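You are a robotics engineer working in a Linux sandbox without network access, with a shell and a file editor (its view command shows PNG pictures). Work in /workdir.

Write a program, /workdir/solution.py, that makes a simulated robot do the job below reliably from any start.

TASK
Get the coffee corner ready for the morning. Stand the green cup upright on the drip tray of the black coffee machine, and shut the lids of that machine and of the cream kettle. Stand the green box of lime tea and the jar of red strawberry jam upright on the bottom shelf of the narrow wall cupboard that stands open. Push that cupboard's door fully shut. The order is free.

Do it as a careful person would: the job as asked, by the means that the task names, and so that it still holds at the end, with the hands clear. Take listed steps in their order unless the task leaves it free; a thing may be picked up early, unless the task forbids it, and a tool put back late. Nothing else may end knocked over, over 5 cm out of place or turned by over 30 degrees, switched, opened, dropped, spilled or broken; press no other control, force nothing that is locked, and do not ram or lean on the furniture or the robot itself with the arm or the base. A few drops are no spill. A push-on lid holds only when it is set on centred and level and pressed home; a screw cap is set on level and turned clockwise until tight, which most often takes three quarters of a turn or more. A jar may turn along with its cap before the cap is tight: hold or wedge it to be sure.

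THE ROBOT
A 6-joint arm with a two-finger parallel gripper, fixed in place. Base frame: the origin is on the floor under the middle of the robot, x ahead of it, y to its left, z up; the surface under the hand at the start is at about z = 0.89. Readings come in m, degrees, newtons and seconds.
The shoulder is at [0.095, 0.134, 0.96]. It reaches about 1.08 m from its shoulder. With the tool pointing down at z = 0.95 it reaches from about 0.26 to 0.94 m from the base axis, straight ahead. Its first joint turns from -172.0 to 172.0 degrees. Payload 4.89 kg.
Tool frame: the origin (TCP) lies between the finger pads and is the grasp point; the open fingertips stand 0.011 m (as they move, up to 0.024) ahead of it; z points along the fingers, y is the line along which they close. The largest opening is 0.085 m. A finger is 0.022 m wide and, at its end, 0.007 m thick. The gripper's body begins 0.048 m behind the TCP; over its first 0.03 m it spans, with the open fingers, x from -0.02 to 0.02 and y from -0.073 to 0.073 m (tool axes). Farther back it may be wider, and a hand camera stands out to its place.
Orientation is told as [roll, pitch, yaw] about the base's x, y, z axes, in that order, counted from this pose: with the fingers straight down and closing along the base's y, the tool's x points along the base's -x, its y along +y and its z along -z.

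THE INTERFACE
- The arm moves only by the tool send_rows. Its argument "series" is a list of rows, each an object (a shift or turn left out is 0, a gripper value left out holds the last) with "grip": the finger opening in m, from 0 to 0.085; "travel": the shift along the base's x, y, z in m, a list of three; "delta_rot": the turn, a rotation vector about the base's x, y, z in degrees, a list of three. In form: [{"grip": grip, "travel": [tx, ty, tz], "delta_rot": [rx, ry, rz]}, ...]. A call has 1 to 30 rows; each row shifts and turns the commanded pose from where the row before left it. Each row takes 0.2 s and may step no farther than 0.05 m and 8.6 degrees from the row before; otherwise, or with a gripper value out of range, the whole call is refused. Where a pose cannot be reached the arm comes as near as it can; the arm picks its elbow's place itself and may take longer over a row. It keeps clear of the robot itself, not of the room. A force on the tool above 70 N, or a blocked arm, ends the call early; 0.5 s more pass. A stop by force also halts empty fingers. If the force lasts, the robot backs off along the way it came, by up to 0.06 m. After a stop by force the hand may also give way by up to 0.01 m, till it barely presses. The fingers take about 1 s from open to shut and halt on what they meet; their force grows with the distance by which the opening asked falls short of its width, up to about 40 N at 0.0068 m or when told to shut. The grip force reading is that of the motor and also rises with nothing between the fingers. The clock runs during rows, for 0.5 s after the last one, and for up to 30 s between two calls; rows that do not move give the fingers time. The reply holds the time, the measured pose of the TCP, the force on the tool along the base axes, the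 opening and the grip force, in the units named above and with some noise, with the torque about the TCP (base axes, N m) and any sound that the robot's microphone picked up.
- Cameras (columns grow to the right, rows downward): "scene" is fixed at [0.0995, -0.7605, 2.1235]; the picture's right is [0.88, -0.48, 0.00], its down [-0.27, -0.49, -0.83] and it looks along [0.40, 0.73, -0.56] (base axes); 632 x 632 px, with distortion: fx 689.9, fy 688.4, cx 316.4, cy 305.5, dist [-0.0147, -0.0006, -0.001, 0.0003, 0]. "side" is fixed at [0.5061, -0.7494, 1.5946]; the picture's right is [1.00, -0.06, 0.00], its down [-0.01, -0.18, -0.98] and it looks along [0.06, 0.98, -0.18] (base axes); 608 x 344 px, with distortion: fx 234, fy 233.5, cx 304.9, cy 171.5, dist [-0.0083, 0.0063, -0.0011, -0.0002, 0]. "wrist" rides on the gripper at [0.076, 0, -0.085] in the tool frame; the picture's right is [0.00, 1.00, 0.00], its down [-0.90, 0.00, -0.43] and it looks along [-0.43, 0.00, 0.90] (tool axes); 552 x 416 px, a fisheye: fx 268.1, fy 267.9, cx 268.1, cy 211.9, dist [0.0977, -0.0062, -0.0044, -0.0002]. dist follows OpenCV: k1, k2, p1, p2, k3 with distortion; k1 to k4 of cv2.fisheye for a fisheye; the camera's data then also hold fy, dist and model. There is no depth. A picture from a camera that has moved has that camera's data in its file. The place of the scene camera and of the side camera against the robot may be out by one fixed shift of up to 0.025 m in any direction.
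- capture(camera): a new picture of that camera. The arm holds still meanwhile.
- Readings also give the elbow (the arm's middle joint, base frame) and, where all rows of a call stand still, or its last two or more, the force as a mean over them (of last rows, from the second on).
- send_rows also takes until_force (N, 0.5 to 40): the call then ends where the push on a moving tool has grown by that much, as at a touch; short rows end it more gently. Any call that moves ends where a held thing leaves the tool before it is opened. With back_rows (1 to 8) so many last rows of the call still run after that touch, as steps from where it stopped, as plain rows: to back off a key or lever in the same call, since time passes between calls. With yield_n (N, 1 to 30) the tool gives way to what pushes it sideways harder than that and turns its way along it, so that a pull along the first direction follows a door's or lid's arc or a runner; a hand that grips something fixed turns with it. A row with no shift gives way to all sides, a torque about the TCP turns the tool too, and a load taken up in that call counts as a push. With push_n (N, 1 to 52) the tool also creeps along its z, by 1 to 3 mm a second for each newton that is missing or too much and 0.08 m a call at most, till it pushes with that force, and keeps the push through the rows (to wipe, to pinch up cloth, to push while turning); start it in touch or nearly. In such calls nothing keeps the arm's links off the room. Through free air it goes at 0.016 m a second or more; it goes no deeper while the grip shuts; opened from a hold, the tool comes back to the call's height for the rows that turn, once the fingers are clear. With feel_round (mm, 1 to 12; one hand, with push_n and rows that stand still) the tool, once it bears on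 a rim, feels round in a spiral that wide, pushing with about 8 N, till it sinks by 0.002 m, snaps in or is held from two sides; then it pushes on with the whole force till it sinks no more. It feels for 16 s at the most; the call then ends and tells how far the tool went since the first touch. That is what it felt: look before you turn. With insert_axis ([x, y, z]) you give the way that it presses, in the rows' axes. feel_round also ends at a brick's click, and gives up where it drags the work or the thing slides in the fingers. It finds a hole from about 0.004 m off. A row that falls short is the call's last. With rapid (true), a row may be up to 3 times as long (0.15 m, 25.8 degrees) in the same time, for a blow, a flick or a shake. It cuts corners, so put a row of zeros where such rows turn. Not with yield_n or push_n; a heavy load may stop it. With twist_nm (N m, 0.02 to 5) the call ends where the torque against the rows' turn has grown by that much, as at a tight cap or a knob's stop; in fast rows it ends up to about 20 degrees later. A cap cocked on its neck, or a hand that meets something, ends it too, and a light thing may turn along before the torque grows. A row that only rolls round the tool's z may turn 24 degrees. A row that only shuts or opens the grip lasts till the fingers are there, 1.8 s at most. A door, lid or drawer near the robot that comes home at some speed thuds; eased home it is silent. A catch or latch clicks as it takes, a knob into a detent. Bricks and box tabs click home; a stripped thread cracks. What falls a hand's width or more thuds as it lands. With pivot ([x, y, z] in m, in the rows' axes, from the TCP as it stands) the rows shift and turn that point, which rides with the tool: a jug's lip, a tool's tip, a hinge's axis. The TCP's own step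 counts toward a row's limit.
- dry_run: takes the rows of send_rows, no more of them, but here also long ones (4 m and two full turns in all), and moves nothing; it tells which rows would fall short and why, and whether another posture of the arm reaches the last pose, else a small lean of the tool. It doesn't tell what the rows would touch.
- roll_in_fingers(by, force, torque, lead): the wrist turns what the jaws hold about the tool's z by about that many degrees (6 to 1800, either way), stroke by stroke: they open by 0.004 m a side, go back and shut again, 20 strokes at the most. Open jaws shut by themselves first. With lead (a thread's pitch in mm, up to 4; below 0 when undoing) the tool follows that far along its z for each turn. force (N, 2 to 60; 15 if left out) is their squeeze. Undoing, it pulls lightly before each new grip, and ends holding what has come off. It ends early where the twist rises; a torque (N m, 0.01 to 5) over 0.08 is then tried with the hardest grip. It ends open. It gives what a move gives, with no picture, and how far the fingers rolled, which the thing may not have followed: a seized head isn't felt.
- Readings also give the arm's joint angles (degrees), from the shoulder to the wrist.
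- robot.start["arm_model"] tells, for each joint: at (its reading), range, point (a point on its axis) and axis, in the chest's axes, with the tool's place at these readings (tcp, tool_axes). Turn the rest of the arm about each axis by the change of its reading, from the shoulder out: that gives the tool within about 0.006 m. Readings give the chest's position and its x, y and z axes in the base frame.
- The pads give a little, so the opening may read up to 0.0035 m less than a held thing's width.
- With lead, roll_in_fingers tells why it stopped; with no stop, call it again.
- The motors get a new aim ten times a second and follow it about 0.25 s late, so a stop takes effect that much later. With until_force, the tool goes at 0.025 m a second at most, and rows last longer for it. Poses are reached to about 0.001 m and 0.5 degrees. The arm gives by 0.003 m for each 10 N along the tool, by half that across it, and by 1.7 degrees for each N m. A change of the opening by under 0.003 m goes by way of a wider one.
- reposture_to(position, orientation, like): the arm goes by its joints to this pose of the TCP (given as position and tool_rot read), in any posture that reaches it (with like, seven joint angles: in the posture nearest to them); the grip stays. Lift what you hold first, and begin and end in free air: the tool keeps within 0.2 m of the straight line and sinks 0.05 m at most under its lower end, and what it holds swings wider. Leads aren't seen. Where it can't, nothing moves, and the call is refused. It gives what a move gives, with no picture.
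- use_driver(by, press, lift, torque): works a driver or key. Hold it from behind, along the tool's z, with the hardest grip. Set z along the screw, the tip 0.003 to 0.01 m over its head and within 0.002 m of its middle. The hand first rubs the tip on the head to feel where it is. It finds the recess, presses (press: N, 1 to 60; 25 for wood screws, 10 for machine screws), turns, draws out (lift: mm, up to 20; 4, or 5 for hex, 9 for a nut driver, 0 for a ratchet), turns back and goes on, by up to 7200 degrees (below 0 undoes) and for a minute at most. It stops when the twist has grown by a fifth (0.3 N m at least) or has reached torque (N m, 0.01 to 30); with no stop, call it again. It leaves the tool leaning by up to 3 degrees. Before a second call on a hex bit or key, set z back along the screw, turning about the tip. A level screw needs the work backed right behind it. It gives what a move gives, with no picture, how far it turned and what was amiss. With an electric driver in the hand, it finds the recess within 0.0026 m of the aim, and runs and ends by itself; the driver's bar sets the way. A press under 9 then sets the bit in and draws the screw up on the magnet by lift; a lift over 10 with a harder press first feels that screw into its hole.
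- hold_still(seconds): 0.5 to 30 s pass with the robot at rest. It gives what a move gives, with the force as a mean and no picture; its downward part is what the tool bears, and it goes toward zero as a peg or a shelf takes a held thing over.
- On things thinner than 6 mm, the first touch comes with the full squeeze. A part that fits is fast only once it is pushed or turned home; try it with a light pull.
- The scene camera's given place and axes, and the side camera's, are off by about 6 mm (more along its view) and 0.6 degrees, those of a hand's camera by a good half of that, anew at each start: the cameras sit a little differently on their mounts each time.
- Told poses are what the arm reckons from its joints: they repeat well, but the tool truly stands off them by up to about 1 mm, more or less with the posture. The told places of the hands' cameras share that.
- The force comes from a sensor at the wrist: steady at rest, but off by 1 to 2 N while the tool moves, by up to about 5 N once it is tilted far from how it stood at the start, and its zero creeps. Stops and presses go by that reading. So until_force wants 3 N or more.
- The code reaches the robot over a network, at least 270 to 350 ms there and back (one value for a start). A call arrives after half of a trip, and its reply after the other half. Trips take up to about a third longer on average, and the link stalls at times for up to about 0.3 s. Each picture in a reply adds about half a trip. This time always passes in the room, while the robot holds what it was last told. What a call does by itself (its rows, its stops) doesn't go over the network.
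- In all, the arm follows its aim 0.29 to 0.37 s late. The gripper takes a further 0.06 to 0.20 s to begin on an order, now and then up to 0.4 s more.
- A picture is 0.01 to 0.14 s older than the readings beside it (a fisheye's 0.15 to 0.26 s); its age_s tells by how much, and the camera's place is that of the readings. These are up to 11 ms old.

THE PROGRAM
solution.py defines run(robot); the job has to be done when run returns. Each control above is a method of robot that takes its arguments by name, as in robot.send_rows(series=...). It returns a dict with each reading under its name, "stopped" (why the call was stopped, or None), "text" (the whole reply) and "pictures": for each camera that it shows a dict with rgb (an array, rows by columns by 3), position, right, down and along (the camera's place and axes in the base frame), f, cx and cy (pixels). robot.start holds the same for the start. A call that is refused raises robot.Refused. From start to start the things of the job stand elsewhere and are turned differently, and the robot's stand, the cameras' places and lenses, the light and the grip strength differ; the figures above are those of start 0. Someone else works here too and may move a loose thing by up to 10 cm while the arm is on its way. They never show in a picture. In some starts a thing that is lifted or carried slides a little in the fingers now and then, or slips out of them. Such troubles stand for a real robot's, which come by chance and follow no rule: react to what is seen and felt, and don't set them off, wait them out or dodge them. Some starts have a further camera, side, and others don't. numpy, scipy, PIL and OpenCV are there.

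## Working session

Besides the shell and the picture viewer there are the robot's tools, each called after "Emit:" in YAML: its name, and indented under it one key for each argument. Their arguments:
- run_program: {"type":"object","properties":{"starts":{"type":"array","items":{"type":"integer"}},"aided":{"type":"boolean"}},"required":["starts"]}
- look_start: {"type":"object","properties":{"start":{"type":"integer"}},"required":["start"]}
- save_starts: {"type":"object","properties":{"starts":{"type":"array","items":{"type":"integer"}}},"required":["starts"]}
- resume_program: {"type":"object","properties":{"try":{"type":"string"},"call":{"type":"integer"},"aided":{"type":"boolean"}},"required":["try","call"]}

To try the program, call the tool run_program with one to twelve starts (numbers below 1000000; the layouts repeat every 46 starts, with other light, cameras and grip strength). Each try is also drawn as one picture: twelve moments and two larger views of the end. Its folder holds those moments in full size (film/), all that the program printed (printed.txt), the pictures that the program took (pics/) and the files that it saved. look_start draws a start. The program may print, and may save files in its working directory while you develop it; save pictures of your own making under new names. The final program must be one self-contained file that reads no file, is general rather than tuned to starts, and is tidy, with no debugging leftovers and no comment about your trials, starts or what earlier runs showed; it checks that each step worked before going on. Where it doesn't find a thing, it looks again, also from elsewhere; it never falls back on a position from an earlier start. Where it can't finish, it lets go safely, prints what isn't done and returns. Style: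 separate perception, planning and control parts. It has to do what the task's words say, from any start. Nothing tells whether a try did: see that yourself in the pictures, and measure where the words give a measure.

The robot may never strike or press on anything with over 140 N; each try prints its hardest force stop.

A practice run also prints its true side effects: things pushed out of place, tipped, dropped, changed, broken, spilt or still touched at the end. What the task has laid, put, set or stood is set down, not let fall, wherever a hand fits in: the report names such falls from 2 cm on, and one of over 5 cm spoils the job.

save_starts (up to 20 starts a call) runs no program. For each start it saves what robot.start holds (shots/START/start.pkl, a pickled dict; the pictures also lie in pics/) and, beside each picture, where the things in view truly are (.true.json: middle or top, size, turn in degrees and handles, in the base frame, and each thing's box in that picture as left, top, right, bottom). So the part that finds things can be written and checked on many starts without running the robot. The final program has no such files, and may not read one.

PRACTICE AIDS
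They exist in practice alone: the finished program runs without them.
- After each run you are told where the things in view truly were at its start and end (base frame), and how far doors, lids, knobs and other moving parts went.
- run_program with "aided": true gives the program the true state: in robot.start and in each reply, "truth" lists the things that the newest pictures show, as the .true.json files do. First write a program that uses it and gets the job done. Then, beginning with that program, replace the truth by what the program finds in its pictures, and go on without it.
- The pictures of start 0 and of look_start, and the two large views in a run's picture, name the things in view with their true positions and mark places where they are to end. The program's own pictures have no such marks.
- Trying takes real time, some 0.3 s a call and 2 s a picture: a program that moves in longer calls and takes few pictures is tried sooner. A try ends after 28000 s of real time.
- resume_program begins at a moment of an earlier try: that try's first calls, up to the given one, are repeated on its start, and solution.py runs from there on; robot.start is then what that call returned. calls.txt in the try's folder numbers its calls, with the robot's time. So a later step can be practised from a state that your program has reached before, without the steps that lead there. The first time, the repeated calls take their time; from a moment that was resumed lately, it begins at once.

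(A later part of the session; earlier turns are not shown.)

```bash
cd /workdir; cat src/d_plan.py
```

```text
# ======================================================================================
# Planning
# ======================================================================================

SHOULDER = np.array([0.06, 0.0, 0.96])
UPPER_ARM, FOREARM, WRIST_OFFSET, WRIST_LINK, HAND_LENGTH = 0.425, 0.392, 0.134, 0.1, 0.242
JOINT_RANGE = np.array([(-165, 165), (-60, 100), (6, 163), (15, 271), (12, 147), (-172, 172)])
ROOM_PER_DEGREE = np.array([2, 2, 2, 4, 8, 3]) / 1000    # a joint's distance from its limit, as a clearance
STAND = [block((-0.14, 0.17), (-0.23, 0.13), (0, 0.8)), post(0.06, 0, 0.075, (0, 1.03)),
         post(-0.08, -0.2, 0.06, (0, 1.6)), post(-0.05, -0.21, 0.11, (1.5, 1.66))]
LEAST_ROOM, FAIR_ROOM, AMPLE_ROOM = 0.004, 0.011, 0.022
POSE_SCALE = np.array([1, 1, 1, 0.004, 0.004])      # metres that a unit of each pose part counts


def solve_arm(poses):
    """Joint angles for the poses (elbow up), the slack that the joints have left, and
    spheres round the upper arm, the forearm and the wrist as (centres, radius)."""
    axes = tool_axes(poses)
    fingers = axes[..., 2]
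    centre = poses[:, :3] - HAND_LENGTH * fingers - SHOULDER
    spread = norm(centre[:, :2])
    q1 = np.arctan2(centre[:, 1], centre[:, 0]) - np.arcsin(np.minimum(WRIST_OFFSET / spread, 1))
    out = np.c_[np.cos(q1), np.sin(q1), 0 * q1]
    side = np.cross(Z, out)
    q5 = np.arccos(np.clip(dot(fingers, side), -1, 1))
    dip = np.arctan2(-dot(fingers, out), -fingers[:, 2])
    link = out * np.cos(dip)[:, None] - Z * np.sin(dip)[:, None]
    wrist = centre - WRIST_LINK * link - WRIST_OFFSET * side
    q3 = np.arccos(np.clip((dot(wrist, wrist) - UPPER_ARM ** 2 - FOREARM ** 2) / (2 * UPPER_ARM * FOREARM), -1, 1))
    q2 = np.arctan2(dot(wrist, out), wrist[:, 2]) - np.arctan2(FOREARM * np.sin(q3), UPPER_ARM + FOREARM * np.cos(q3))
    q6 = np.arctan2(dot(axes[..., 0], np.cross(link, fingers)), -dot(axes[..., 0], link))
    joints = np.degrees(np.c_[q1, q2, q3, q2 + q3 - dip, q5, q6])
    middle = JOINT_RANGE.mean(1)
    joints = wrap(joints - middle) + middle
    slack = (ROOM_PER_DEGREE * np.minimum(joints - JOINT_RANGE[:, 0], JOINT_RANGE[:, 1] - joints)).min(1)
    slack = np.minimum(slack, spread - WRIST_OFFSET - 0.03)

    def row(a, b, count):
        return SHOULDER + np.linspace(a, b, count, axis=1)

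    elbow = UPPER_ARM * (out * np.sin(q2)[:, None] + Z * np.cos(q2)[:, None])
    knee = wrist + WRIST_OFFSET * side
    upper = np.hstack([row(0.45 * elbow + 0.138 * side, elbow + 0.138 * side, 4), row(elbow, elbow + 0.07 * side, 2)])
    fore = row(elbow + 0.007 * side, wrist + 0.007 * side, 9)
    joint = np.hstack([row(wrist - 0.01 * side, knee, 4), row(knee - 0.018 * link, knee + 0.05 * link, 2)])
    return joints, slack, [(upper, 0.066), (fore, 0.048), (joint, 0.044)]


def between(a, b, step=0.012):
    return np.linspace(a, b, int(norm((b - a) * POSE_SCALE) / step) + 2)


def along(corners, step=0.012):
    return np.vstack([between(a, b, step) for a, b in zip(corners, corners[1:])])


def unwound(pose):
    """The same pose, with the heading counted so that the last joint need not cross its gap."""
    first_joint = solve_arm(pose[None])[0][0, 0]
    return np.r_[pose[:3], first_joint + wrap(pose[3] - first_joint), pose[4]]


class Space:
    """The room as the arm meets it with a certain opening and load (points in the tool frame)."""

    def __init__(self, solids, opening=OPEN, load=np.zeros((0, 3))):
        self.solids = solids + STAND
        self.hand = np.vstack([hand_spheres(opening), np.c_[load, np.zeros(len(load))]])

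    def hand_points(self, poses):
        return poses[:, None, :3] + self.hand[:, :3] @ tool_axes(poses).transpose(0, 2, 1)

    def room(self, poses):
        """For each pose the least clearance, or the joints' slack where that is less."""
        shape, poses = np.shape(poses)[:-1], np.reshape(poses, (-1, 5))
        _, room, links = solve_arm(poses)
        hand = self.hand_points(poses)
        outer = self.hand[:, 2] > -0.13
        for centres, radius in links[:2]:
            gaps = norm(hand[:, outer, None] - centres[:, None]) - self.hand[outer, 3, None] - radius
            room = np.minimum(room, gaps.min((1, 2)))
        points = np.hstack([hand] + [centres for centres, _ in links])
        radii = np.concatenate([self.hand[:, 3]] + [np.full(c.shape[1], r) for c, r in links])
        for solid in self.solids:
            live = room > -0.03
            room[live] = np.minimum(room[live], (solid.distance(points[live]) - radii).min(1))
        return room.reshape(shape)

    def route(self, start, goal):
        """Corner poses of a free way, or None. Near its ends it need be no roomier than they are."""
        ends = np.array([unwound(start), unwound(goal)])
        end_room = self.room(ends) - 0.003

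        def free_part(a, b):
            poses = between(a, b)
            jumps = np.abs(np.diff(solve_arm(poses)[0], axis=0)).max(1) > 15
            wanted = (end_room + 0.12 * norm((poses[1:, None] - ends) * POSE_SCALE)).min(1)
            blocked = jumps | (self.room(poses[1:]) < np.minimum(wanted, margin))
            return poses[:np.argmax(np.r_[blocked, True]) + 1], not blocked.any()

        for margin in (AMPLE_ROOM, FAIR_ROOM) if end_room[1] > -0.002 else ():
            way = grow_trees(ends, free_part)
            if way:
                return straighten(way, lambda a, b: free_part(a, b)[1])
        return None


def grow_trees(ends, free_part):
    """Grows a tree of free straight moves from each end until the two meet."""
    if free_part(*ends)[1]:
        return list(ends)
    random = np.random.default_rng(0)
    trees = [[[ends[0]]], [[ends[1]]]]
    for attempt in range(250):
        play = np.array([0.2, 0.2, 0.2, 50, 40]) * min(1, 0.4 + attempt / 50)
        aim = random.uniform(ends.min(0) - play, ends.max(0) + play)
        for tree in trees[::(-1) ** attempt]:
            way = min(tree, key=lambda way: norm((way[-1] - aim) * POSE_SCALE))
            part, arrived = free_part(way[-1], aim)
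            aim = part[-1 if arrived else 2 * (len(part) - 1) // 3]
            tree.append(way if np.array_equal(aim, way[-1]) else way + [aim])
        if arrived:
            return trees[0][-1] + trees[1][-1][-2::-1]
    return None


def straighten(way, free):
    """Drops the corners that aren't needed and draws the others toward the straight line."""
    for share in (1, 1, 0.5, 1, 0.5, 0.25, 0.25, 1):
        for i in range(len(way) - 2, 0, -1):
            line = between(way[i - 1], way[i + 1])
            foot = line[np.argmin(norm((line - way[i]) * POSE_SCALE))]
            corner = way[i] + share * (foot - way[i])
            if free(way[i - 1], corner) and free(corner, way[i + 1]):
                way[i:i + 1] = [] if share == 1 else [corner]
    return way


# ---- Picking and placing -------------------------------------------------------------

STAND_OFF, LIFT, HOVER = 0.075, 0.03, 0.013
SIDE_PITCHES = {BOX: (18, 21, 24, 27, 30), JAR: (21, 23, 25, 27, 30), CUP: (30, 35, 40, 45)}
STEEP_PITCHES = (90, 70, 55)
SYMMETRY = {BOX: 180, JAR: 30, CUP: 360}       # a turn after which the thing stands as before


@dataclass
class Spot:
    """A place for a thing's foot, and how far before it the thing is lined up on the level."""
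    point: np.ndarray
    headings: np.ndarray
    run_in: float
    bonus: float = 0.0


@dataclass
class Transfer:
    kind: Kind
    grasp: np.ndarray
    spot: Spot
    room: float


def grasp_width(kind, hold):
    """The width between the jaws of a thing whose frame in the tool frame is `hold`."""
    return 2 * kind.body.rounding if kind.round else 2 * kind.body.half[np.argmax(np.abs(hold.axes[1]))]


def standing_grasp(kind, frame, heading, pitch):
    """Jaws on the flanks, as deep as the palm allows."""
    cos, sin = np.cos(np.radians(pitch)), np.sin(np.radians(pitch))
    if kind.round:
        short, height = 0.004 * cos, kind.height - (0.029 if kind is JAR else 0.022)
    else:
        short, height = 0.018 * cos, kind.height - 0.024 - 0.016 * cos ** 2
    return shifted(np.r_[frame.origin, heading, pitch], up=height, away=short + 0.004 * sin * cos)


def standing_grasps(kind, frame, pitches):
    headings = np.arange(0, 360, 10) if kind.round else frame.yaw + np.array([0, 180])
    return [standing_grasp(kind, frame, heading, pitch) for heading, pitch in grid(headings, pitches)]


def lying_grasps(kind, frame):
    """Grasps from which a quarter turn about the jaws' line stands the thing up."""
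    point = frame((0, 0, kind.height - 0.03))
    point[2] += 0.003 if kind.round else 0.012
    return [np.r_[point, bearing(frame.axes[:, 2]), pitch] for pitch in (125, 135, 145)]


def set_down_pose(hold, point, heading):
    """The pose that stands the held thing upright on a point."""
    up = hold.axes[:, 2]
    return pose_with(hold.origin, point, heading, np.degrees(np.arctan2(-up[2], -up[0])))


def settled(kind, frame, level):
    """The frame in which a thing that is let go comes to rest, standing or lying, at this level."""
    up = frame.axes[2]
    rest = Z if frame.tilt < 45 else up * (1, 1, 0)
    axes = frame.axes @ Rotation.align_vectors(up, rest)[0].as_matrix()
    return Frame((*frame.origin[:2], level - (kind.hull @ axes[2]).min()), axes)


def way_in(final, spot):
    """Line-up pose and hovering pose before a set-down."""
    return [shifted(final, up=HOVER + (0.006 if spot.run_in else 0.025), away=spot.run_in), shifted(final, up=HOVER)]


def way_out(final, spot):
    if spot.run_in:
        return [final, shifted(final, up=0.012, away=0.05), shifted(final, up=0.02, away=spot.run_in)]
    return [final, shifted(final, back=STAND_OFF / 2), shifted(final, back=STAND_OFF)]


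def grasp_rooms(scene, kind, grasps):
    """The room to reach each grasp and to lift from it. One like two that failed counts as a last resort."""
    space = Space(scene.solids(without=kind) + placed(kind.handle, scene.things[kind]))
    ways = [[shifted(grasp, back=back) for back in np.linspace(0, STAND_OFF, 4)] + [shifted(grasp, up=LIFT)]
            for grasp in grasps]
    failures = [sum(norm(wrap(grasp - other) * POSE_SCALE * (3, 3, 3, 1, 1)) < 0.1 for other in scene.failed_grasps)
                for grasp in grasps]
    return np.minimum(space.room(np.array(ways)).min(1), np.where(np.array(failures) < 2, np.inf, LEAST_ROOM))


def best_set_down(scene, kind, hold, spots):
    """The spot and heading that leave the most room."""
    solids = scene.solids(without=kind)
    options = [(spot, heading, set_down_pose(hold, spot.point, heading)) for spot in spots for heading in spot.headings]
    loaded = Space(solids, grasp_width(kind, hold), hold(kind.hull[kind.hull[:, 2] > 0]))
    rooms = np.minimum(
        loaded.room(np.array([np.linspace(*way_in(final, spot), 4) for spot, _, final in options])).min(1),
        Space(solids).room(np.array([way_out(final, spot) for spot, _, final in options])).min(1))
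    best = np.argmax(np.minimum(rooms, AMPLE_ROOM) + 0.01 * rooms + [spot.bonus for spot, _, _ in options])
    return options[best][0], options[best][1], rooms[best]


def grasp_merits(grasps, rooms):
    """Room counts up to a point; beyond it, grasps that point away from the robot are better."""
    grasps = np.array(grasps)
    return np.minimum(rooms, AMPLE_ROOM) - 3e-5 * np.abs(wrap(grasps[:, 3] - bearing(grasps)))


def best_transfer(scene, kind, grasps, spots):
    """The grasp and set-down whose tighter end has the most room, or None."""
    best, best_merit, set_downs = None, -np.inf, {}
    rooms = grasp_rooms(scene, kind, grasps)
    merits = grasp_merits(grasps, rooms)
    for i in [i for i in np.argsort(-merits) if rooms[i] >= LEAST_ROOM][:30]:
        hold = tool_frame(grasps[i]).inverse() @ scene.things[kind]
        key = i if kind.handle else grasps[i][4]
        if key not in set_downs:
            set_downs[key] = best_set_down(scene, kind, hold, spots)
        spot, _, room = set_downs[key]
        merit = min(room, rooms[i], AMPLE_ROOM) + 0.3 * (merits[i] + min(room, AMPLE_ROOM))
        if room >= LEAST_ROOM and merit > best_merit:
            best, best_merit = Transfer(kind, grasps[i], spot, min(room, rooms[i])), merit
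    return best


def is_home(scene, kind):
    """Whether the thing stands upright where the job wants it."""
    frame = scene.things.get(kind)
    if frame is None or frame.tilt > 8:
        return False
    if kind is CUP:
        return norm(scene.brewer.local(frame.origin) - (0, 0, TRAY_Z)) < 0.018
    x, y, z = scene.kitchen.local(frame(kind.hull)).T
    return abs(z.min() - SHELF_Z) < 0.01 and y.min() > 0.03 and -0.39 < x.min() and x.max() < 0


def home_spots(scene, kind):
    if kind is CUP:
        return [Spot(scene.brewer((0, 0, TRAY_Z)), scene.brewer.yaw + np.arange(10, 140, 10), 0.11)]
    first = not any(is_home(scene, other) for other in (BOX, JAR) if other is not kind)
    xs = (-0.175, -0.16, -0.145) if first else (-0.295, -0.285, -0.27, -0.25, -0.2, -0.15, -0.11)
    depth = 0.055 + kind.body.half[0]
    headings = scene.kitchen.yaw + np.arange(55, 105, 7)
    return [Spot(scene.kitchen((x, depth, SHELF_Z)), headings, 0.145, 0.2 * (x - xs[0]) * first) for x in xs]


def counter_points(scene):
    return scene.kitchen(grid(np.arange(-0.52, -0.05, 0.05), (-0.19, -0.14, -0.09), [COUNTER_Z]))


def counter_spots(scene, near):
    return [Spot(point, np.arange(0, 360, 30), 0, -0.02 * norm(point - near)) for point in counter_points(scene)]


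def plan_home(scene, kind):
    frame = scene.things[kind]
    if frame.tilt > 20:
        return None
    return best_transfer(scene, kind, standing_grasps(kind, frame, SIDE_PITCHES[kind]), home_spots(scene, kind))


def restand_transfer(scene, kind, grasps, rooms, target):
    """The first roomy transfer, else the roomiest, that stands the thing in the target frame."""
    options = []
    for grasp, room in zip(grasps, rooms):
        hold = tool_frame(grasp).inverse() @ scene.things[kind]
        twist = (tool_frame(set_down_pose(hold, target.origin, 0)) @ hold).yaw
        spot = Spot(target.origin, target.yaw - twist + np.arange(0, 360, SYMMETRY[kind]), 0)
        options.append(Transfer(kind, grasp, spot, min(room, best_set_down(scene, kind, hold, [spot])[2])))
        if options[-1].room >= min(room, AMPLE_ROOM):
            break
    return max(options, key=lambda option: option.room)


def plan_restand(scene, kind):
    """A move to another place and turn on the counter, from where the thing can be taken home."""
    frame = scene.things[kind]
    grasps = np.array(lying_grasps(kind, frame) if frame.tilt > 20 else standing_grasps(kind, frame, STEEP_PITCHES))
    rooms = grasp_rooms(scene, kind, grasps)
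    order = [i for i in np.argsort(-grasp_merits(grasps, rooms)) if rooms[i] >= LEAST_ROOM][:8]
    others = scene.solids(without=kind)[1:]
    targets = [Frame.level(*point, scene.kitchen.yaw + yaw)
               for point in counter_points(scene) for yaw in range(0, SYMMETRY[kind], 30)]
    targets = [t for t in targets if order and min(solid.distance(t(kind.hull)).min() for solid in others) > 0.025]
    targets.sort(key=lambda t: norm(t.origin - frame.origin) + 0.0005 * abs(wrap(t.yaw - frame.yaw, SYMMETRY[kind])))
    best = None
    for target in targets[:20] + targets[20::7]:
        move = restand_transfer(scene, kind, grasps[order], rooms[order], target)
        onward = move.room > (best.room if best else 0) and plan_home(scene.with_thing(kind, target), kind)
        if onward and move.room >= LEAST_ROOM and (best is None or onward.room > best.room):
            best = replace(move, room=min(move.room, onward.room))
            if best.room >= min(FAIR_ROOM + 0.002, rooms[order[0]]):
                break
    return best


def plan_next_move(scene, kinds):
    """The next transfer for these things: straight home where there is fair room for that."""
    direct = [plan for plan in (plan_home(scene, kind) for kind in kinds) if plan]
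    fair = [plan for plan in direct if plan.room >= FAIR_ROOM]
    if fair:
        return fair[0]
    best = max(direct, key=lambda plan: plan.room, default=None)
    for kind in kinds:
        plan = plan_restand(scene, kind)
        if plan and (best is None or plan.room > best.room + 0.003):
            return plan
    return best


def follow(scene, plan, before):
    """The plan adjusted to a closer estimate of the thing's frame, or None if it no longer holds."""
    kind, now = plan.kind, scene.things[plan.kind]
    axis = 2 if now.tilt > 20 else 0
    twist = 0 if kind.round and now.tilt < 20 else wrap(bearing(now.axes[:, axis]) - bearing(before.axes[:, axis]))
    if norm(now.origin - before.origin) > 0.015 or abs(twist) > 15:
        return None
    grasp = np.r_[now.origin + turn(Z, twist) @ (plan.grasp[:3] - before.origin), plan.grasp[3] + twist, plan.grasp[4]]
    return best_transfer(scene, kind, [grasp], [plan.spot])


# ---- Looking -------------------------------------------------------------------------

CLEAR_SIGHT = np.array([-0.14, 0, 0.99])        # the hand camera's line of sight past the fingers


@dataclass
class Look:
    """A target in the kitchen frame, and the heading, pitch and distance from which it is best seen."""
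    target: tuple
    heading: float
    pitch: float
    distance: float


AT_COUNTER = Look((-0.3, -0.14, 0.9), 100, 55, 0.38)
FROM_ABOVE = Look((-0.3, -0.13, 0.89), 80, 80, 0.37)
FROM_LEFT = Look((-0.3, -0.14, 0.9), 20, 55, 0.38)
FROM_RIGHT = Look((-0.35, -0.14, 0.9), 150, 60, 0.34)
AT_APPLIANCES = Look((-0.2, 0.08, 1.06), 90, 35, 0.42)
ALONG_APPLIANCES = Look((-0.25, 0.08, 1.1), 35, 30, 0.38)
AT_DOOR = Look((-0.2, -0.05, 1.42), 40, -15, 0.34)
AT_SHELF = Look((-0.22, 0.09, 1.53), 80, 20, 0.3)
SURVEY = (AT_COUNTER, FROM_ABOVE, AT_APPLIANCES, ALONG_APPLIANCES, AT_DOOR)
SEARCH = (AT_COUNTER, FROM_LEFT, FROM_RIGHT, FROM_ABOVE, AT_APPLIANCES, AT_SHELF)


def plan_look(space, kitchen, look, start):
    """A route to a pose with room from which the hand camera sees the target nearly as wished."""
    changes = grid(range(-70, 71, 10), range(-30, 31, 10), (-0.08, -0.04, 0, 0.04, 0.08))
    changes = changes[np.argsort(norm(changes * (1, 1.3, 300)))]
    poses = np.array([pose_with(HAND_CAMERA + distance * CLEAR_SIGHT, kitchen(look.target), heading, pitch)
                      for heading, pitch, distance in changes + (kitchen.yaw + look.heading, look.pitch, look.distance)])
    routes = (space.route(start, pose) for pose in poses[space.room(poses) >= AMPLE_ROOM][:9:4])
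    return next(filter(None, routes), None)


def plan_retreat(space, start):
    """A pose a little up or back from the start, by the roomiest straight way."""
    ends = [shifted(start, up=up, away=away) for up, away in ((0.1, 0), (0.09, 0.04), (0.06, 0.08), (0.015, 0.1))]
    rooms = np.minimum(space.room(np.linspace(start, ends, 9)[1:]), FAIR_ROOM)
    return ends[np.argmax(rooms.min(0) + 0.1 * rooms.mean(0))]


# ---- Shutting flaps ------------------------------------------------------------------

@dataclass
class Stroke:
    """How the fingers push a flap: their opening, how far they reach in to it, and for each of two
    angles the fingertips' spot in its frame and the headings and pitches to try."""
    opening: float
    reach_in: float
    angles: tuple
    spots: tuple
    headings: tuple
    pitches: tuple


STROKES = {
    BREWER_LID: [Stroke(0.0, 0.015, (75, 0), ((0.15, 0.03, 0), (0.125, 0.03, 0)),
                        ((70, 80, 90),) * 2, ((18, 22, 26), (45, 55)))],
    KETTLE_LID: [Stroke(0.05, 0.04, (75, 0), ((0.07, 0.01, 0),) * 2, ((82, 90), (90,)), ((35, 45), (50, 60)))],
    # The fingertips first swing the door round from below its lower edge, then push on its face.
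    DOOR: [Stroke(0.0, 0.06, (90, 20), ((0.28, 0, 0.012), (0.22, 0, 0.012)),
                  (range(10, 61, 10), range(50, 101, 10)), ((-65, -60, -55), (-60, -55, -50))),
           Stroke(0.0, 0.05, (31, 0), ((0.24, 0, 0.03),) * 2, ((80, 90, 100), (60, 70, 80, 90)), ((-35, -25),) * 2)],
}
START_GAP, PRESS_GAP = 0.018, 0.008


def plan_stroke(scene, flap):
    """The next stroke, and its poses from a stand-off round the flap's arc to just short of its end."""
    angle = scene.angles[flap]
    stroke = next((stroke for stroke in STROKES[flap] if angle > stroke.angles[1] + 11), STROKES[flap][-1])
    options = grid(stroke.headings[0], stroke.pitches[0], stroke.headings[1], stroke.pitches[1])
    options[:, ::2] += getattr(scene, flap.owner).yaw
    space = Space(scene.solids(without=flap), stroke.opening)
    tip = (0.011 + finger_advance(stroke.opening)) * Z

    def bearing_on(angle, gap):
        """Poses whose fingers stand off the flap by the gap, and the room that they leave."""
        share = np.interp(angle, stroke.angles[::-1], (0, 1))
        frame = scene.flap_frame(flap, angle)
        spot = frame(np.array([share, 1 - share]) @ stroke.spots)
        poses = np.array([pose_with(tip, spot, *(share * o[:2] + (1 - share) * o[2:])) for o in options])
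        for _ in range(8):
            gaps = np.min([s.distance(space.hand_points(poses)) for s in placed(flap.solids, frame)], 0) - space.hand[:, 3]
            poses[:, :3] += np.outer(gap - gaps[:, :8].min(1), frame.axes[:, 1])
        only_fingers_bear = Space(placed(flap.solids, frame), stroke.opening).room(poses) > min(gap, FAIR_ROOM) - 0.003
        return poses, np.where(only_fingers_bear, space.room(poses), 0)

    arc = np.linspace(angle, stroke.angles[1], 2 + int(abs(angle - stroke.angles[1]) / 6))
    steps = [bearing_on(angle, START_GAP)] + [bearing_on(a, 0) for a in arc[1:-1]] + [bearing_on(arc[-1], PRESS_GAP)]
    stand_offs = np.array([shifted(pose, back=stroke.reach_in) for pose in steps[0][0]])
    steps.insert(0, (stand_offs, space.room(stand_offs)))
    ways, rooms = np.stack([poses for poses, _ in steps], 1), np.min([room for _, room in steps], 0)
    travel = np.array([np.abs(np.diff(solve_arm(way)[0], axis=0)).sum() for way in ways])
    best = np.argmax(np.minimum(rooms, AMPLE_ROOM + 0.008) - 1e-5 * travel)
    if rooms[best] < LEAST_ROOM:
        raise Failed(f"no room to push the {flap.name}")
    return stroke, ways[best]
```

```bash
cd /workdir; cat src/e_control.py src/f_job.py
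```

```text
# ======================================================================================
# Control
# ======================================================================================

FREE_STEP, LOADED_STEP, GENTLE_STEP, FEELING_STEP = 0.04, 0.026, 0.012, 0.002   # travel per row
ROWS_PER_RUN, SETTLE_ROWS = 23, 2
TOOL_AT_ZERO = np.diag([-1.0, 1.0, -1.0])
CARTON_SQUEEZE, PAD_STIFFNESS = 13.0, 5000.0        # newtons, and newtons per metre


class Arm:
    """Turns ways of poses into rows and keeps the latest readings."""

    def __init__(self, robot):
        self.robot, self.reading, self.asked_opening = robot, robot.start, OPEN

    @property
    def frame(self):
        rotation = Rotation.from_euler("xyz", self.reading["tool_rot"], degrees=True)
        return Frame(self.reading["position"], rotation.as_matrix() @ TOOL_AT_ZERO)

    @property
    def pose(self):
        x, y, z = self.frame.axes.T
        return np.r_[self.frame.origin, bearing(y) - 90, np.degrees(np.arctan2(-z[2], -x[2]))]

    @property
    def opening(self):
        return self.reading["opening"]

    def holds(self, width):
        """Whether something about this wide keeps the fingers apart."""
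        return self.opening > self.asked_opening + 0.001 and abs(self.opening - width) < 0.012

    def grip(self, opening):
        self.asked_opening = float(np.clip(opening, 0, OPEN))
        self._send([{"grip": self.asked_opening}] * 2)

    def grip_gently(self, width):
        """Closes on a carton step by step, until the squeeze holds it without crushing it."""
        self.grip(width - 0.0015)
        for _ in range(5):
            missing = CARTON_SQUEEZE - self.reading["grip_force"]
            if missing > 2 and self.opening > width - 0.006:
                self.grip(self.asked_opening - missing / PAD_STIFFNESS)

    def glide(self, poses, step=GENTLE_STEP, until_force=None):
        """Moves through the poses with a soft start and end."""
        stopped = self._follow(poses, step, until_force)
        if stopped:
            raise Failed(stopped)

    def travel(self, route, step):
        """Moves from corner to corner of a route, halting at each."""
        if route is None:
            raise Failed("no free way for the arm")
        for corner in route[1:]:
            self.glide([corner], step)

    def feel(self, shift, force):
        """Creeps by the shift at most, and tells whether it met something on the way."""
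        return "force" in (self._follow([self.pose + np.r_[shift, 0, 0]], FEELING_STEP, force) or "")

    def _follow(self, poses, step, until_force):
        """Returns why the arm stopped early, or None."""
        corners = np.vstack([unwound(self.pose), poses])
        corners[1:, 3] += unwound(corners[1])[3] - corners[1, 3]
        way = along(corners, 0.003)
        steps = np.abs(np.diff(way, axis=0))
        turn_step = min(7.0, 300 * step)
        rows = np.max([norm(steps[:, :3]) / step, norm(steps[:, 3:]) / turn_step,
                       np.abs(wrap(np.diff(solve_arm(way)[0], axis=0))).max(1) / (1.4 * turn_step)], 0)
        clock = np.r_[0, np.cumsum(rows)]
        marks = np.linspace(0, clock[-1], int(clock[-1] / ROWS_PER_RUN) + 2)
        for begin, end in zip(marks, marks[1:]):
            speeds = np.convolve(np.ones(int(end - begin) + 1), np.ones(4 if step > GENTLE_STEP else 2))
            ticks = begin + (end - begin) * np.cumsum(speeds) / speeds.sum()
            targets = np.array([np.interp(ticks, clock, column) for column in way.T]).T
            stopped = self._run([tool_frame(pose) for pose in targets], until_force)
            if stopped:
                return stopped
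        return None

    def _run(self, frames, until_force):
        rows, last = [], self.frame
        for frame in frames + frames[-1:] * SETTLE_ROWS:
            rotation = Rotation.from_matrix(frame.axes @ last.axes.T).as_rotvec(degrees=True)
            rows.append({"travel": (frame.origin - last.origin).tolist(), "delta_rot": rotation.tolist()})
            last = frame
        stopped = self._send(rows, **({"until_force": until_force} if until_force else {}))
        return stopped or ("the arm fell short" if norm(self.frame.origin - last.origin) > 0.012 else None)

    def _send(self, rows, **options):
        try:
            self.reading = self.robot.send_rows(series=rows, **options)
        except self.robot.Refused as refusal:
            raise Failed(f"a move was refused: {refusal}") from refusal
        return self.reading["stopped"]


# ======================================================================================
# The job
# ======================================================================================

APPROACH = ((0.13, 0.07), (0.10, 0.03), (STAND_OFF, 0), (0.04, 0))     # back and up from a grasp, for each look
MOST_MOVES, MOST_STROKES, SHUT_ANGLE = 7, 4, 4


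@contextmanager
def attempt(what):
    """Reports a failed step and lets the job go on."""
    try:
        yield
    except Failed as failure:
        print(f"Could not {what}: {failure}.")


class Job:
    """Looks, plans and moves in turn, and checks what each step has brought about."""

    def __init__(self, robot):
        self.arm = Arm(robot)
        self.eyes = Eyes(robot, self.arm)
        self.scene = None
        self.lost = set(KINDS)          # things whose place is not known for sure
        self.pressed = set()            # flaps that were felt to be against their stop
        self.held = self.hold = None    # the thing in the hand, and its frame in the tool frame
        self.moves = dict.fromkeys(KINDS, 0)

    def do(self):
        self.survey()
        for _ in range(3):
            self.shut(BREWER_LID, AT_APPLIANCES)
            self.shut(KETTLE_LID, AT_APPLIANCES)
            self.bring_things_home()
            self.shut(DOOR, AT_DOOR)
            self.inspect(AT_APPLIANCES, BREWER_LID, KETTLE_LID)
            if not self.undone():
                return

    def is_placed(self, kind):
        return kind not in self.lost and kind is not self.held and is_home(self.scene, kind)

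    def is_shut(self, flap):
        return flap in self.pressed and self.scene.angles[flap] <= SHUT_ANGLE

    def undone(self):
        return ([f"the {kind.name} is not in its place" for kind in KINDS if not self.is_placed(kind)]
                + [f"the {flap.name} is not shut" for flap in FLAPS if not self.is_shut(flap)])

    # ---- Getting about ---------------------------------------------------------------

    def space(self):
        load = self.hold(self.held.hull) if self.held else np.zeros((0, 3))
        return Space(self.scene.solids(without=self.held), self.arm.opening, load)

    def go(self, pose):
        self.arm.travel(self.space().route(self.arm.pose, pose), LOADED_STEP if self.held else FREE_STEP)

    def retreat(self):
        with attempt("back off"):
            self.arm.glide([plan_retreat(self.space(), self.arm.pose)], until_force=15)

    # ---- Looking ---------------------------------------------------------------------

    def view_from(self, look):
        self.arm.travel(plan_look(self.space(), self.scene.kitchen, look, self.arm.pose), FREE_STEP)
        return self.eyes.hand_view()

    def get_bearings(self):
        for _ in range(3):
            with attempt("get the bearings"):
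                view = self.eyes.hand_view()
                return find_kitchen([view], find_kitchen_roughly([view] + self.eyes.room_views()))
            self.arm.glide([self.arm.pose + (-0.02, 0, 0.02, 15, 0)])
        raise Failed("the kitchen was not found")

    def survey(self):
        """Finds the fixtures, with further looks while one is missing, and then the loose things."""
        self.scene, views = Scene(self.get_bearings()), []
        for look in SURVEY + SEARCH:
            with attempt("survey the fixtures"):
                views.append(self.view_from(look))
                if len(views) >= len(SURVEY):
                    self.scene = find_fixtures(self.scene.kitchen, views)
                    return self.notice(views[0])
        raise Failed("the fixtures were not all found")

    def notice(self, view, expected=None):
        """Takes in the places of the things that are lost or ought to show. Those that don't show are lost."""
        for kind in [kind for kind in KINDS if kind is not self.held]:
            if kind in self.lost or kind is expected or share_in_sight(self.scene, kind, view) > 0.85:
                frame = find_thing(self.scene, kind, view, kind in self.lost)
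                if frame:
                    self.scene.things[kind] = frame
                    self.lost.discard(kind)
                else:
                    self.lost.add(kind)

    def inspect(self, look, *flaps):
        with attempt("take a look"):
            view = self.view_from(look)
            self.notice(view)
            self.scene.angles.update({flap: find_angle(self.scene, flap, [view]) for flap in flaps})

    def search(self, kinds):
        """Looks from one side after another until none of these things is lost."""
        for look in SEARCH:
            if self.lost.intersection(kinds):
                self.inspect(look)

    def has_slid(self, shift, swing):
        """Whether the held thing has moved in the fingers by more than this; if so, its new hold is noted."""
        if not self.is_holding():
            raise Failed(f"the {self.held.name} is not in the fingers")
        hold = find_held(self.held, self.eyes.hand_view(), self.arm.frame, self.hold) or self.hold
        middle = self.held.body.frame.origin
        if norm(hold(middle) - self.hold(middle)) < shift and (self.hold.inverse() @ hold).tilt < swing:
            return False
        self.hold = hold
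        return True

    # ---- Moving things ---------------------------------------------------------------

    def bring_things_home(self):
        while kinds := [kind for kind in KINDS if not self.is_placed(kind) and self.moves[kind] < MOST_MOVES]:
            self.inspect(AT_COUNTER)
            self.search(kinds)
            plan = plan_next_move(self.scene, [kind for kind in kinds if not (kind in self.lost or self.is_placed(kind))])
            for kind in [plan.kind] if plan else kinds:
                self.moves[kind] += 1 if plan else 3
            if plan:
                self.move(plan)

    def is_holding(self):
        return self.held is not None and self.arm.holds(grasp_width(self.held, self.hold))

    def move(self, plan):
        """Carries out a transfer. If the thing can't go to its spot, it goes back on the counter."""
        with attempt(f"pick up the {plan.kind.name}"):
            self.pick_up(plan)
        for spots in [[plan.spot]] * 2 + [counter_spots(self.scene, plan.grasp[:3])] * 3:
            if self.is_holding():
                with attempt(f"set down the {plan.kind.name}"):
                    return self.set_down(spots)
        self.scene.failed_grasps.append(plan.grasp)
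        if self.held:
            self.lost.add(self.held)
            self.lower_onto(COUNTER_Z) if self.is_holding() else self.let_go(COUNTER_Z)
        self.retreat()

    def approach(self, plan):
        """Nears the grasp step by step with an eye on the thing. Returns the plan as corrected."""
        for back, up in APPROACH:
            pose, before = shifted(plan.grasp, back, up), self.scene.things[plan.kind]
            if back < STAND_OFF:
                self.arm.glide([pose], until_force=6)
            elif up == 0 or self.space().room(pose) > FAIR_ROOM:
                self.go(pose)
            else:
                continue
            self.notice(self.eyes.hand_view(), expected=plan.kind)
            plan = plan.kind not in self.lost and follow(self.scene, plan, before)
            if not plan:
                raise Failed("things are not where they were")
        self.arm.glide([plan.grasp], until_force=6)
        return plan

    def pick_up(self, plan):
        kind, grasp = plan.kind, self.approach(plan).grasp
        self.held, self.hold = kind, tool_frame(grasp).inverse() @ self.scene.things[kind]
        if kind is BOX:
            self.arm.grip_gently(grasp_width(kind, self.hold))
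        else:
            self.arm.grip(0)
        if not self.is_holding():
            raise Failed("the fingers did not close on it")
        self.arm.glide([shifted(grasp, up=LIFT)])
        if self.has_slid(0.012, 10):
            self.lower_onto(self.scene.things[kind](kind.hull)[:, 2].min())
            self.arm.glide([shifted(self.arm.pose, back=STAND_OFF)], until_force=8)
            raise Failed("it slid in the fingers")

    def line_up(self, spots):
        """Carries the held thing to just before the roomiest of the spots. Returns that spot."""
        for _ in range(3):
            spot, heading, room = best_set_down(self.scene, self.held, self.hold, spots)
            if room < 0:
                raise Failed("there is no room for the hand")
            self.go(way_in(set_down_pose(self.hold, spot.point, heading), spot)[0])
            if not self.has_slid(0.007, 5):
                return spot
        raise Failed("it keeps sliding")

    def set_down(self, spots):
        kind, spot = self.held, self.line_up(spots)
        for _ in range(2):
            self.arm.glide(way_in(set_down_pose(self.hold, spot.point, self.arm.pose[3]), spot)[1:], until_force=8)
            if not self.has_slid(0.007, 5):
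                break
        self.lower_onto(spot.point[2])
        self.arm.glide(way_out(self.arm.pose, spot)[1:])
        self.notice(self.eyes.hand_view(), expected=kind)

    def lower_onto(self, level):
        """Lowers the held thing until the surface at this level bears it, and lets go."""
        for _ in range(5):
            before = self.arm.pose[2]
            gap = (self.arm.frame @ self.hold)(self.held.hull)[:, 2].min() - level
            met = self.arm.feel(-(max(gap, 0) + 0.009) * Z, 3.5)
            if met and not 0.003 < before - self.arm.pose[2] < gap - 0.005:
                return self.let_go(level)
        raise Failed("nothing bears it")

    def let_go(self, level):
        self.scene.things[self.held] = settled(self.held, self.arm.frame @ self.hold, level)
        self.held = self.hold = None
        self.arm.grip(OPEN)

    # ---- Shutting flaps --------------------------------------------------------------

    def shut(self, flap, look):
        for _ in range(MOST_STROKES):
            if not self.is_shut(flap):
                with attempt(f"push the {flap.name}"):
                    self.push(flap)
                self.inspect(look, flap)

    def push(self, flap):
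        stroke, way = plan_stroke(self.scene, flap)
        outward = self.scene.flap_frame(flap, stroke.angles[1]).axes[:, 1]
        self.arm.grip(stroke.opening)
        self.go(way[0])
        self.arm.glide(way[1:2], until_force=8)
        self.arm.glide(way[2:], until_force=12)
        self.scene.angles[flap] = stroke.angles[1]
        if stroke.angles[1] == 0 and self.arm.feel(-0.025 * outward, 10):
            self.pressed.add(flap)
        clear = way[-1] + np.r_[0.012 * outward, 0, 0]
        self.arm.travel([way[-1], clear, shifted(clear, back=0.05)], GENTLE_STEP)
        self.arm.grip(OPEN)


def run(robot):
    job = Job(robot)
    with attempt("go on"):
        job.do()
    undone = job.undone()
    print(f"Not done: {'; '.join(undone)}." if undone else "The coffee corner is ready.")
```

```bash
cd /workdir; cat src/c1_view.py src/c2_fit.py src/c3_models.py
```

```text
# ======================================================================================
# Perception
# ======================================================================================

def ramp(values, low, high):
    return np.clip((values - low) / (high - low), 0, 1)


def blurred(image, sigma):
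    return cv2.GaussianBlur(image, (0, 0), sigma)


class Colours:
    """A picture's pixels against the grey of the room; each method rates them from 0 to 1."""

    def __init__(self, rgb):
        pixels = rgb[::4, ::4].reshape(-1, 3)
        low, high = pixels.min(1), pixels.max(1)
        pale = pixels[(low >= np.median(low) * 0.7) & (high < 1.3 * low)]
        self.logs = np.log((rgb + 4) / (np.median(pale if len(pale) else pixels, 0) + 4))
        red, green, blue = np.moveaxis(self.logs, -1, 0)
        self.green, self.warm, self.light = 2 * green - red - blue, red - blue, np.exp(self.logs.max(-1))

    def deep_green(self):
        return ramp(self.green - 2 * self.warm, 0.38, 0.68) * ramp(self.green, 0.1, 0.25)

    def pale_green(self):
        return (ramp(self.green, 0.1, 0.22) * ramp(self.green - self.warm, 0, 0.12)
                * ramp(self.green - 4 * self.warm, 0.65, 0.45) * ramp(blurred(self.deep_green(), 4), 0.3, 0.12))

    def jam(self):
        return ramp(self.warm - self.green, 0.1, 0.36) * ramp(self.light, 0.08, 0.2)

    def black(self):
        return ramp(self.light, 0.6, 0.3)

    def cream(self):
        return ramp(self.warm + self.green, 0.08, 0.2) * ramp(self.warm, 0.4, 0.3) * ramp(self.light, 0.5, 0.8)

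    def wood(self):
        return ramp(self.warm, 0.17, 0.3) * ramp(np.abs(self.green), 0.2, 0.1)


class View:
    """A picture with its camera. The pixels of `hidden` clouds of points don't count."""

    def __init__(self, picture, hidden=(), correction=Frame()):
        axes = Rotation.from_matrix(np.c_[picture["right"], picture["down"], picture["along"]]).as_matrix()
        self.frame = Frame(picture["position"], axes) @ correction
        self.focal = np.array([picture["f"], picture.get("fy", picture["f"])])
        self.centre = np.array([picture["cx"], picture["cy"]])
        self.fisheye = picture.get("model") == "fisheye"
        self.radial = np.r_[1, picture.get("dist", ())[:4 if self.fisheye else 2]][::-1]
        self.colours = Colours(blurred(np.asarray(picture["rgb"], np.float32), 0.8))
        rows, columns = np.indices(self.colours.light.shape)
        in_lens = np.hypot(columns - self.centre[0], rows - self.centre[1]) < (1.2 if self.fisheye else 9) * self.focal[0]
        self.mask = in_lens.astype(np.float32)
        for cloud in hidden:
            cv2.fillConvexPoly(self.mask, cv2.convexHull(self.project(cloud).astype(np.int32)), 0)
        self.mask = cv2.erode(self.mask, np.ones((7, 7)))
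        self._tones, self._borders = {}, {}

    def project(self, points):
        local = self.frame.local(points)
        radius = norm(local[..., :2]) + 1e-9
        angle = np.minimum(np.arctan2(radius, local[..., 2]), 1.25)
        spread = angle if self.fisheye else np.tan(angle)
        return local[..., :2] * (spread * np.polyval(self.radial, spread ** 2) / radius)[..., None] * self.focal + self.centre

    @staticmethod
    def sample(image, pixels):
        """The image's values at a table of pixels; zero outside it."""
        return cv2.remap(image, pixels.astype(np.float32), None, cv2.INTER_LINEAR)

    def tone(self, tone):
        if tone not in self._tones:
            self._tones[tone] = tone(self.colours)
        return self._tones[tone]

    def borders(self, tone, blur):
        """Without a tone: edges, as vectors at twice their normal's angle. With a tone: its
        gradient. Both are spread by the blur and are about 1 long on a clear border."""
        if (tone, blur) not in self._borders:
            if tone is None:
                down, right = np.gradient(np.exp(0.5 * self.colours.logs), axis=(0, 1))
                field_ = np.dstack([dot(right, right) - dot(down, down), 2 * dot(right, down)])
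                field_ /= (cv2.dilate(norm(field_), np.ones((5, 5))) + 0.025 ** 2)[..., None]
            else:
                field_ = np.dstack(np.gradient(self.tone(tone))[::-1]) * 2.5
            self._borders[tone, blur] = blurred(field_ * self.mask[..., None], blur) * float(np.hypot(blur, 1))
        return self._borders[tone, blur]

    def shows(self, points, solids=()):
        """Which points lie in the picture and behind none of the solids."""
        shown = self.sample(self.mask, self.project(points)[None])[0] > 0.9
        sight = points[:, None] + np.geomspace(0.02, 0.8, 28)[:, None] * (self.frame.origin - points[:, None])
        for solid in solids:
            shown &= solid.distance(sight).min(1) > -0.003
        return shown


# ---- Fitting outlines to pictures ----------------------------------------------------

@dataclass
class Part:
    """A convex cloud of points, seen by its silhouette, or else a line through its points.
    The tone lies inside the silhouette, or to the right of the line."""
    points: np.ndarray
    tone: object = None
    cloud: bool = True

    def trace(self, eye, spacing):
        """Points on the outline as seen from the eye, and its direction at them."""
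        corners = self.points
        if self.cloud:
            rays = unit(corners - eye)
            ahead = unit(rays.mean(0))
            right = unit(np.cross(ahead, (0.3, 0.5, 0.8)))
            flat = rays @ np.c_[right, np.cross(ahead, right)] / np.maximum(rays @ ahead, 0.05)[:, None]
            rim = cv2.convexHull(flat.astype(np.float32) * 1000, returnPoints=False)[:, 0]
            corners = corners[np.r_[rim, rim[0]]]
        lengths = np.r_[0, np.cumsum(norm(np.diff(corners, axis=0)))]
        marks = np.arange(spacing / 2, lengths[-1], spacing)
        sides = np.searchsorted(lengths, marks) - 1
        directions = unit(np.diff(corners, axis=0))[sides]
        return corners[sides] + (marks - lengths[sides])[:, None] * directions, directions


def line(*points, tone=None):
    return Part(np.array(points, float), tone, cloud=False)


def turned(profile, tone=None, ys=(0,)):
    """A round part from pairs of radius and height; with two places along y it is oblong."""
    return Part(np.vstack([ring(radius, z, 36, y=y) for radius, z in profile for y in ys]), tone)


@dataclass
class Match:
    frame: Frame
    score: float        # how well the outline lies on borders, from about 0 to 1
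    shown: float        # the share of the outline that the best view shows

    @property
    def merit(self):
        return self.score * self.shown ** 0.7


def offset_frames(frame, offsets, pivot):
    """Origins and axes of the frame after rows of (shift, rotation vector) in the pivot's axes."""
    turns = Rotation.from_rotvec(offsets[:, 3:] @ pivot.axes.T, degrees=True).as_matrix()
    return pivot(offsets[:, :3]) + turns @ (frame.origin - pivot.origin), turns @ frame.axes


def square(width, step, axes=np.eye(3)):
    """Shifts that cover a level square."""
    return grid(*[np.arange(step - width, width, 2 * step) / 2] * 2, [0]) @ axes.T


@dataclass
class Marks:
    """Points of an outline to be looked for in a view, and its direction at them."""
    view: View
    tone: object
    points: np.ndarray
    directions: np.ndarray

    def on_border(self, origins, axes, tolerance):
        """For each placement, how well each point lies on a border that runs its way."""
        view, turned_axes = self.view, axes.swapaxes(1, 2)
        points = origins[:, None] + self.points @ turned_axes
        pixels = view.project(points)
        x, y = np.moveaxis(unit(view.project(points + 1e-4 * self.directions @ turned_axes) - pixels), -1, 0)
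        reach = tolerance * view.focal[0] / np.median(norm(points[len(points) // 2] - view.frame.origin))
        blur = 2.0 ** np.clip(np.round(np.log2(reach + 0.1)), 0, 3)
        edges = dot(view.sample(view.borders(None, blur), pixels), np.stack([y * y - x * x, -2 * x * y], -1))
        edges = np.clip(edges, -0.5, 1)
        if self.tone is None:
            return edges
        return 0.4 * edges + 0.6 * dot(view.sample(view.borders(self.tone, blur), pixels), np.stack([-y, x], -1))


@dataclass
class Outline:
    """What a thing looks like, and the means to find its frame in views. The skin is a cloud of
    points on its flanks; those that face the camera must show its tone."""
    parts: list
    spacing: float
    skin: Part = None
    tolerance: float = 0.002

    def _scorer(self, views, frame, solids=None):
        """A function that scores placements near the frame, and the share of the outline that counts:
        with solids, only what they leave in sight."""
        marks, flanks, shown = [], [], 0.0
        for view in views:
            eye = frame.local(view.frame.origin)
            traces = [part.trace(eye, self.spacing) for part in self.parts]
            points, directions = map(np.vstack, zip(*traces))
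            tones = np.repeat([part.tone for part in self.parts], [len(trace[0]) for trace in traces])
            keep = np.ones(len(points), bool) if solids is None else view.shows(frame(points), solids)
            shown = max(shown, keep.mean())
            for tone in dict.fromkeys(tones[keep]):
                marks.append(Marks(view, tone, points[keep & (tones == tone)], directions[keep & (tones == tone)]))
            if self.skin:
                facing = dot(unit(self.skin.points * (1, 1, 0)), unit(eye - self.skin.points))
                flanks += [(view, self.skin.points[facing > 0.65 * facing.max()])] * int(facing.max() > 0.3)

        def scores(origins, axes, tolerance):
            total = sum((group.on_border(origins, axes, tolerance).sum(1) for group in marks), np.zeros(len(origins)))
            for view, points in flanks:
                pixels = view.project(origins[:, None] + points @ axes.swapaxes(1, 2))
                total *= 0.2 + 0.8 * ramp(view.sample(view.tone(self.skin.tone), pixels).mean(1), 0.05, 0.4)
            return total / max(sum(len(group.points) for group in marks), 1)

        return scores, shown

    def rate(self, views, frame, solids=()):
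        scores, shown = self._scorer(views, frame, solids)
        return Match(frame, scores(frame.origin[None], frame.axes[None], self.tolerance)[0], shown)

    def fit(self, views, frame, spread, solids=(), pivot=None, pull=0.0):
        """The best frame near a given one. Random offsets, at first with the given spread of
        shifts and turns in the pivot's axes, are narrowed down on those that score best.
        The pull is the score that an offset as large as the spread has to gain."""
        random, freedoms = np.random.default_rng(0), np.count_nonzero(spread)
        corners = np.vstack([part.points[::5] for part in self.parts])
        pivot = pivot or Frame(frame(corners.mean(0)))
        mean, scatter, best = np.zeros(6), np.diag(spread), frame
        for step in range(6 + 2 * freedoms):
            if step % 3 == 0:
                scores, _ = self._scorer(views, best, solids)
            offsets = mean + random.standard_normal((30 + 25 * freedoms, len(scatter))) @ scatter
            origins, axes = offset_frames(frame, offsets, pivot)
            tolerance = 0.5 * norm((origins[:, None] + corners @ axes.swapaxes(1, 2)).std(0)).mean()
            costs = pull * norm(offsets / np.maximum(spread, 1e-9)) ** 2 - scores(origins, axes, tolerance)
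            chosen = offsets[np.argsort(costs)[:len(offsets) // 6]]
            scatter, mean = (chosen - (mean + chosen.mean(0)) / 2) / np.sqrt(0.8 * len(chosen)), chosen.mean(0)
            best = Frame(*[value[0] for value in offset_frames(frame, mean[None], pivot)])
        return self.rate(views, best, solids)

    def search(self, views, frames, shifts, turn_spread, solids=(), count=4):
        """The best few matches, best first, among the frames moved by each of a grid of level shifts."""
        step = norm(shifts[1] - shifts[0])
        size = norm(np.vstack([part.points for part in self.parts]).std(0))
        rated, found = [], []
        for frame in frames:
            scores = self._scorer(views, frame)[0](frame.origin + shifts, frame.axes[None], step / 2)
            rated.append((scores.max(), Frame(frame.origin + shifts[np.argmax(scores)], frame.axes)))
        for _, frame in sorted(rated, key=lambda pair: -pair[0]):
            apart = [norm(frame.origin - other.origin) + size * norm(frame.axes - other.axes).max() for other in found]
            if len(found) < count and min(apart, default=1) > 2 * step:
                found.append(frame)
        spread = (0.6 * step, 0.6 * step, 0, 0, 0, turn_spread)
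        return sorted((self.fit(views, frame, spread, solids) for frame in found), key=lambda match: -match.score)


# ---- What things look like -----------------------------------------------------------

def mirrored(*points):
    """An edge of the black hand, given in millimetres, and its mirror image in y."""
    points = np.array(points) / 1000
    return [line(*points, tone=Colours.black), line(*points[::-1] * (1, -1, 1), tone=Colours.black)]


def lid_outline(profile, middles, length):
    """A black lid in its flap frame, cut off at the given distance from the hinge."""
    return Outline([Part(np.minimum(turned(profile, ys=middles).points[:, [1, 2, 0]], length), Colours.black)], 0.006)


def skin(radius, top, tone):
    return turned([(radius, z) for z in np.linspace(0.012, top, 5)], tone)


OPEN_HAND = Outline(
    mirrored((13.5, -70, -62.3), (13.5, -72.7, -39.6), (13.5, -71.8, -36.7), (13.5, -69.3, -34.6), (13.5, -65.7, -34.2))
    + mirrored((7, -65.4, -31.2), (7, -60.6, -29.3))
    + mirrored((7.5, -55.9, -20.7), (7.5, -55.9, 1.2))
    + mirrored((8, -41.7, 10.1), (-8, -41.8, 9.4), (-11, -43, 6.4), (-11, -43, -23.5))
    + mirrored((19.5, -30, -47.5), (19.5, -21, -58))
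    + mirrored((14.5, -13.9, -49.5), (14.5, -7.8, -49.7)), 0.002, tolerance=0.001)

KITCHEN_OUTLINE = Outline([
    line((-1.1, -0.3, 0.882), (0.5, -0.3, 0.882)),                                  # counter's edge
    *[line((x, -0.29, COUNTER_Z), (x, 0.1, COUNTER_Z)) for x in (-0.401, -0.391)],  # its joint
    line((-0.9, -0.23, 0.895), (-0.6, -0.23, 0.895), (-0.6, 0.29, 0.895)),          # draining board
    line((-0.9, -0.182, 0.895), (-0.6, -0.182, 0.895)),
    *[Part(grid((-half, half), (-half, half), [0]) + (0.141, y, 0.905))             # pan supports of the hob
      for y in (-0.105, 0.143) for half in (0.098, 0.106)],
    line((-0.398, 0.02, 1.48), (0, 0.02, 1.48)),                                    # cupboard's front
    line((-0.382, 0.02, 2), (-0.382, 0.02, SHELF_Z), (-0.014, 0.02, SHELF_Z)),
    *[line((-0.38, 0.04, z), (-0.014, 0.04, z)) for z in (1.703, 1.72)],
    line((-0.4, 0, 2), (-0.4, 0, 1.481), (-0.8, 0, 1.481), tone=Colours.wood),      # neighbouring door
], 0.02, tolerance=0.001)

OUTLINES = {
    "brewer": Outline([
        turned([(0.074, 0.89), (0.076, 0.907)], Colours.black, (0.015, 0.165)),     # foot
        turned([(0.0525, 0.911)]),                                                  # drip tray
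        turned([(0.054, 1.0755), (0.0595, 1.157)], Colours.black, (0.0455, 0.071)),  # head
        *[Part(ring(0.0095, -0.0065, 16, x, 1.1255)[:, [0, 2, 1]]) for x in (-0.0265, 0.0265)],  # buttons
    ], 0.008, tolerance=0.001),
    "kettle": Outline([
        turned([(0.086, 0.89), (0.089, 0.916)], Colours.black),                     # base
        turned([(0.078, 0.9225), (0.0595, 1.0945)], Colours.cream),                 # body
        turned([(0.0105, 0.968), (0.0105, 1.076)], Colours.black, (-0.122,)),       # handle
    ], 0.008, tolerance=0.001),
    BREWER_LID: lid_outline([(0.0585, -0.002), (0.0535, 0.0235), (0.0345, 0.0355)], (0.056, 0.0865), 0.145),
    KETTLE_LID: lid_outline([(0.0585, 0), (0.03, 0.005)], (0.059,), 0.102),
    DOOR: Outline([
        Part(grid((0, 0.395), (-0.018, 0), (0, 0.71)), Colours.wood),
        Part(grid((0, 0.395), (-0.018, 0), [0])),                                   # underside
        Part(grid((0.077, 0.328), [-0.002], (0.066, 0.64))),                        # panel
    ], 0.015),
    BOX: Outline([
        Part(grid((-0.039, 0.039), (-0.0297, 0.0297), (-0.001, 0.119)), Colours.deep_green),
        Part(grid((-0.039, 0.039), (-0.0297, 0.0297), [0.119])),                    # top
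    ], 0.004, skin(0.028, 0.115, Colours.deep_green)),
    JAR: Outline([
        turned([(0.031, 0), (0.0352, 0.008), (0.0352, 0.071), (0.031, 0.08)]),      # glass
        turned([(0.0285, 0.0055), (0.0315, 0.011), (0.0315, 0.067)], Colours.jam),
        turned([(0.032, 0.081), (0.032, 0.0925)], Colours.black),                   # lid
        turned([(0.032, 0.081)]),                                                   # its lower rim
    ], 0.004, skin(0.03, 0.062, Colours.jam)),
    CUP: Outline([
        turned([(0.031, 0), (0.034, 0.004), (0.035, 0.078)], Colours.pale_green),
        turned([(0.034, 0.078)]),                                                   # mouth
    ], 0.003, skin(0.034, 0.07, Colours.pale_green)),
}
```

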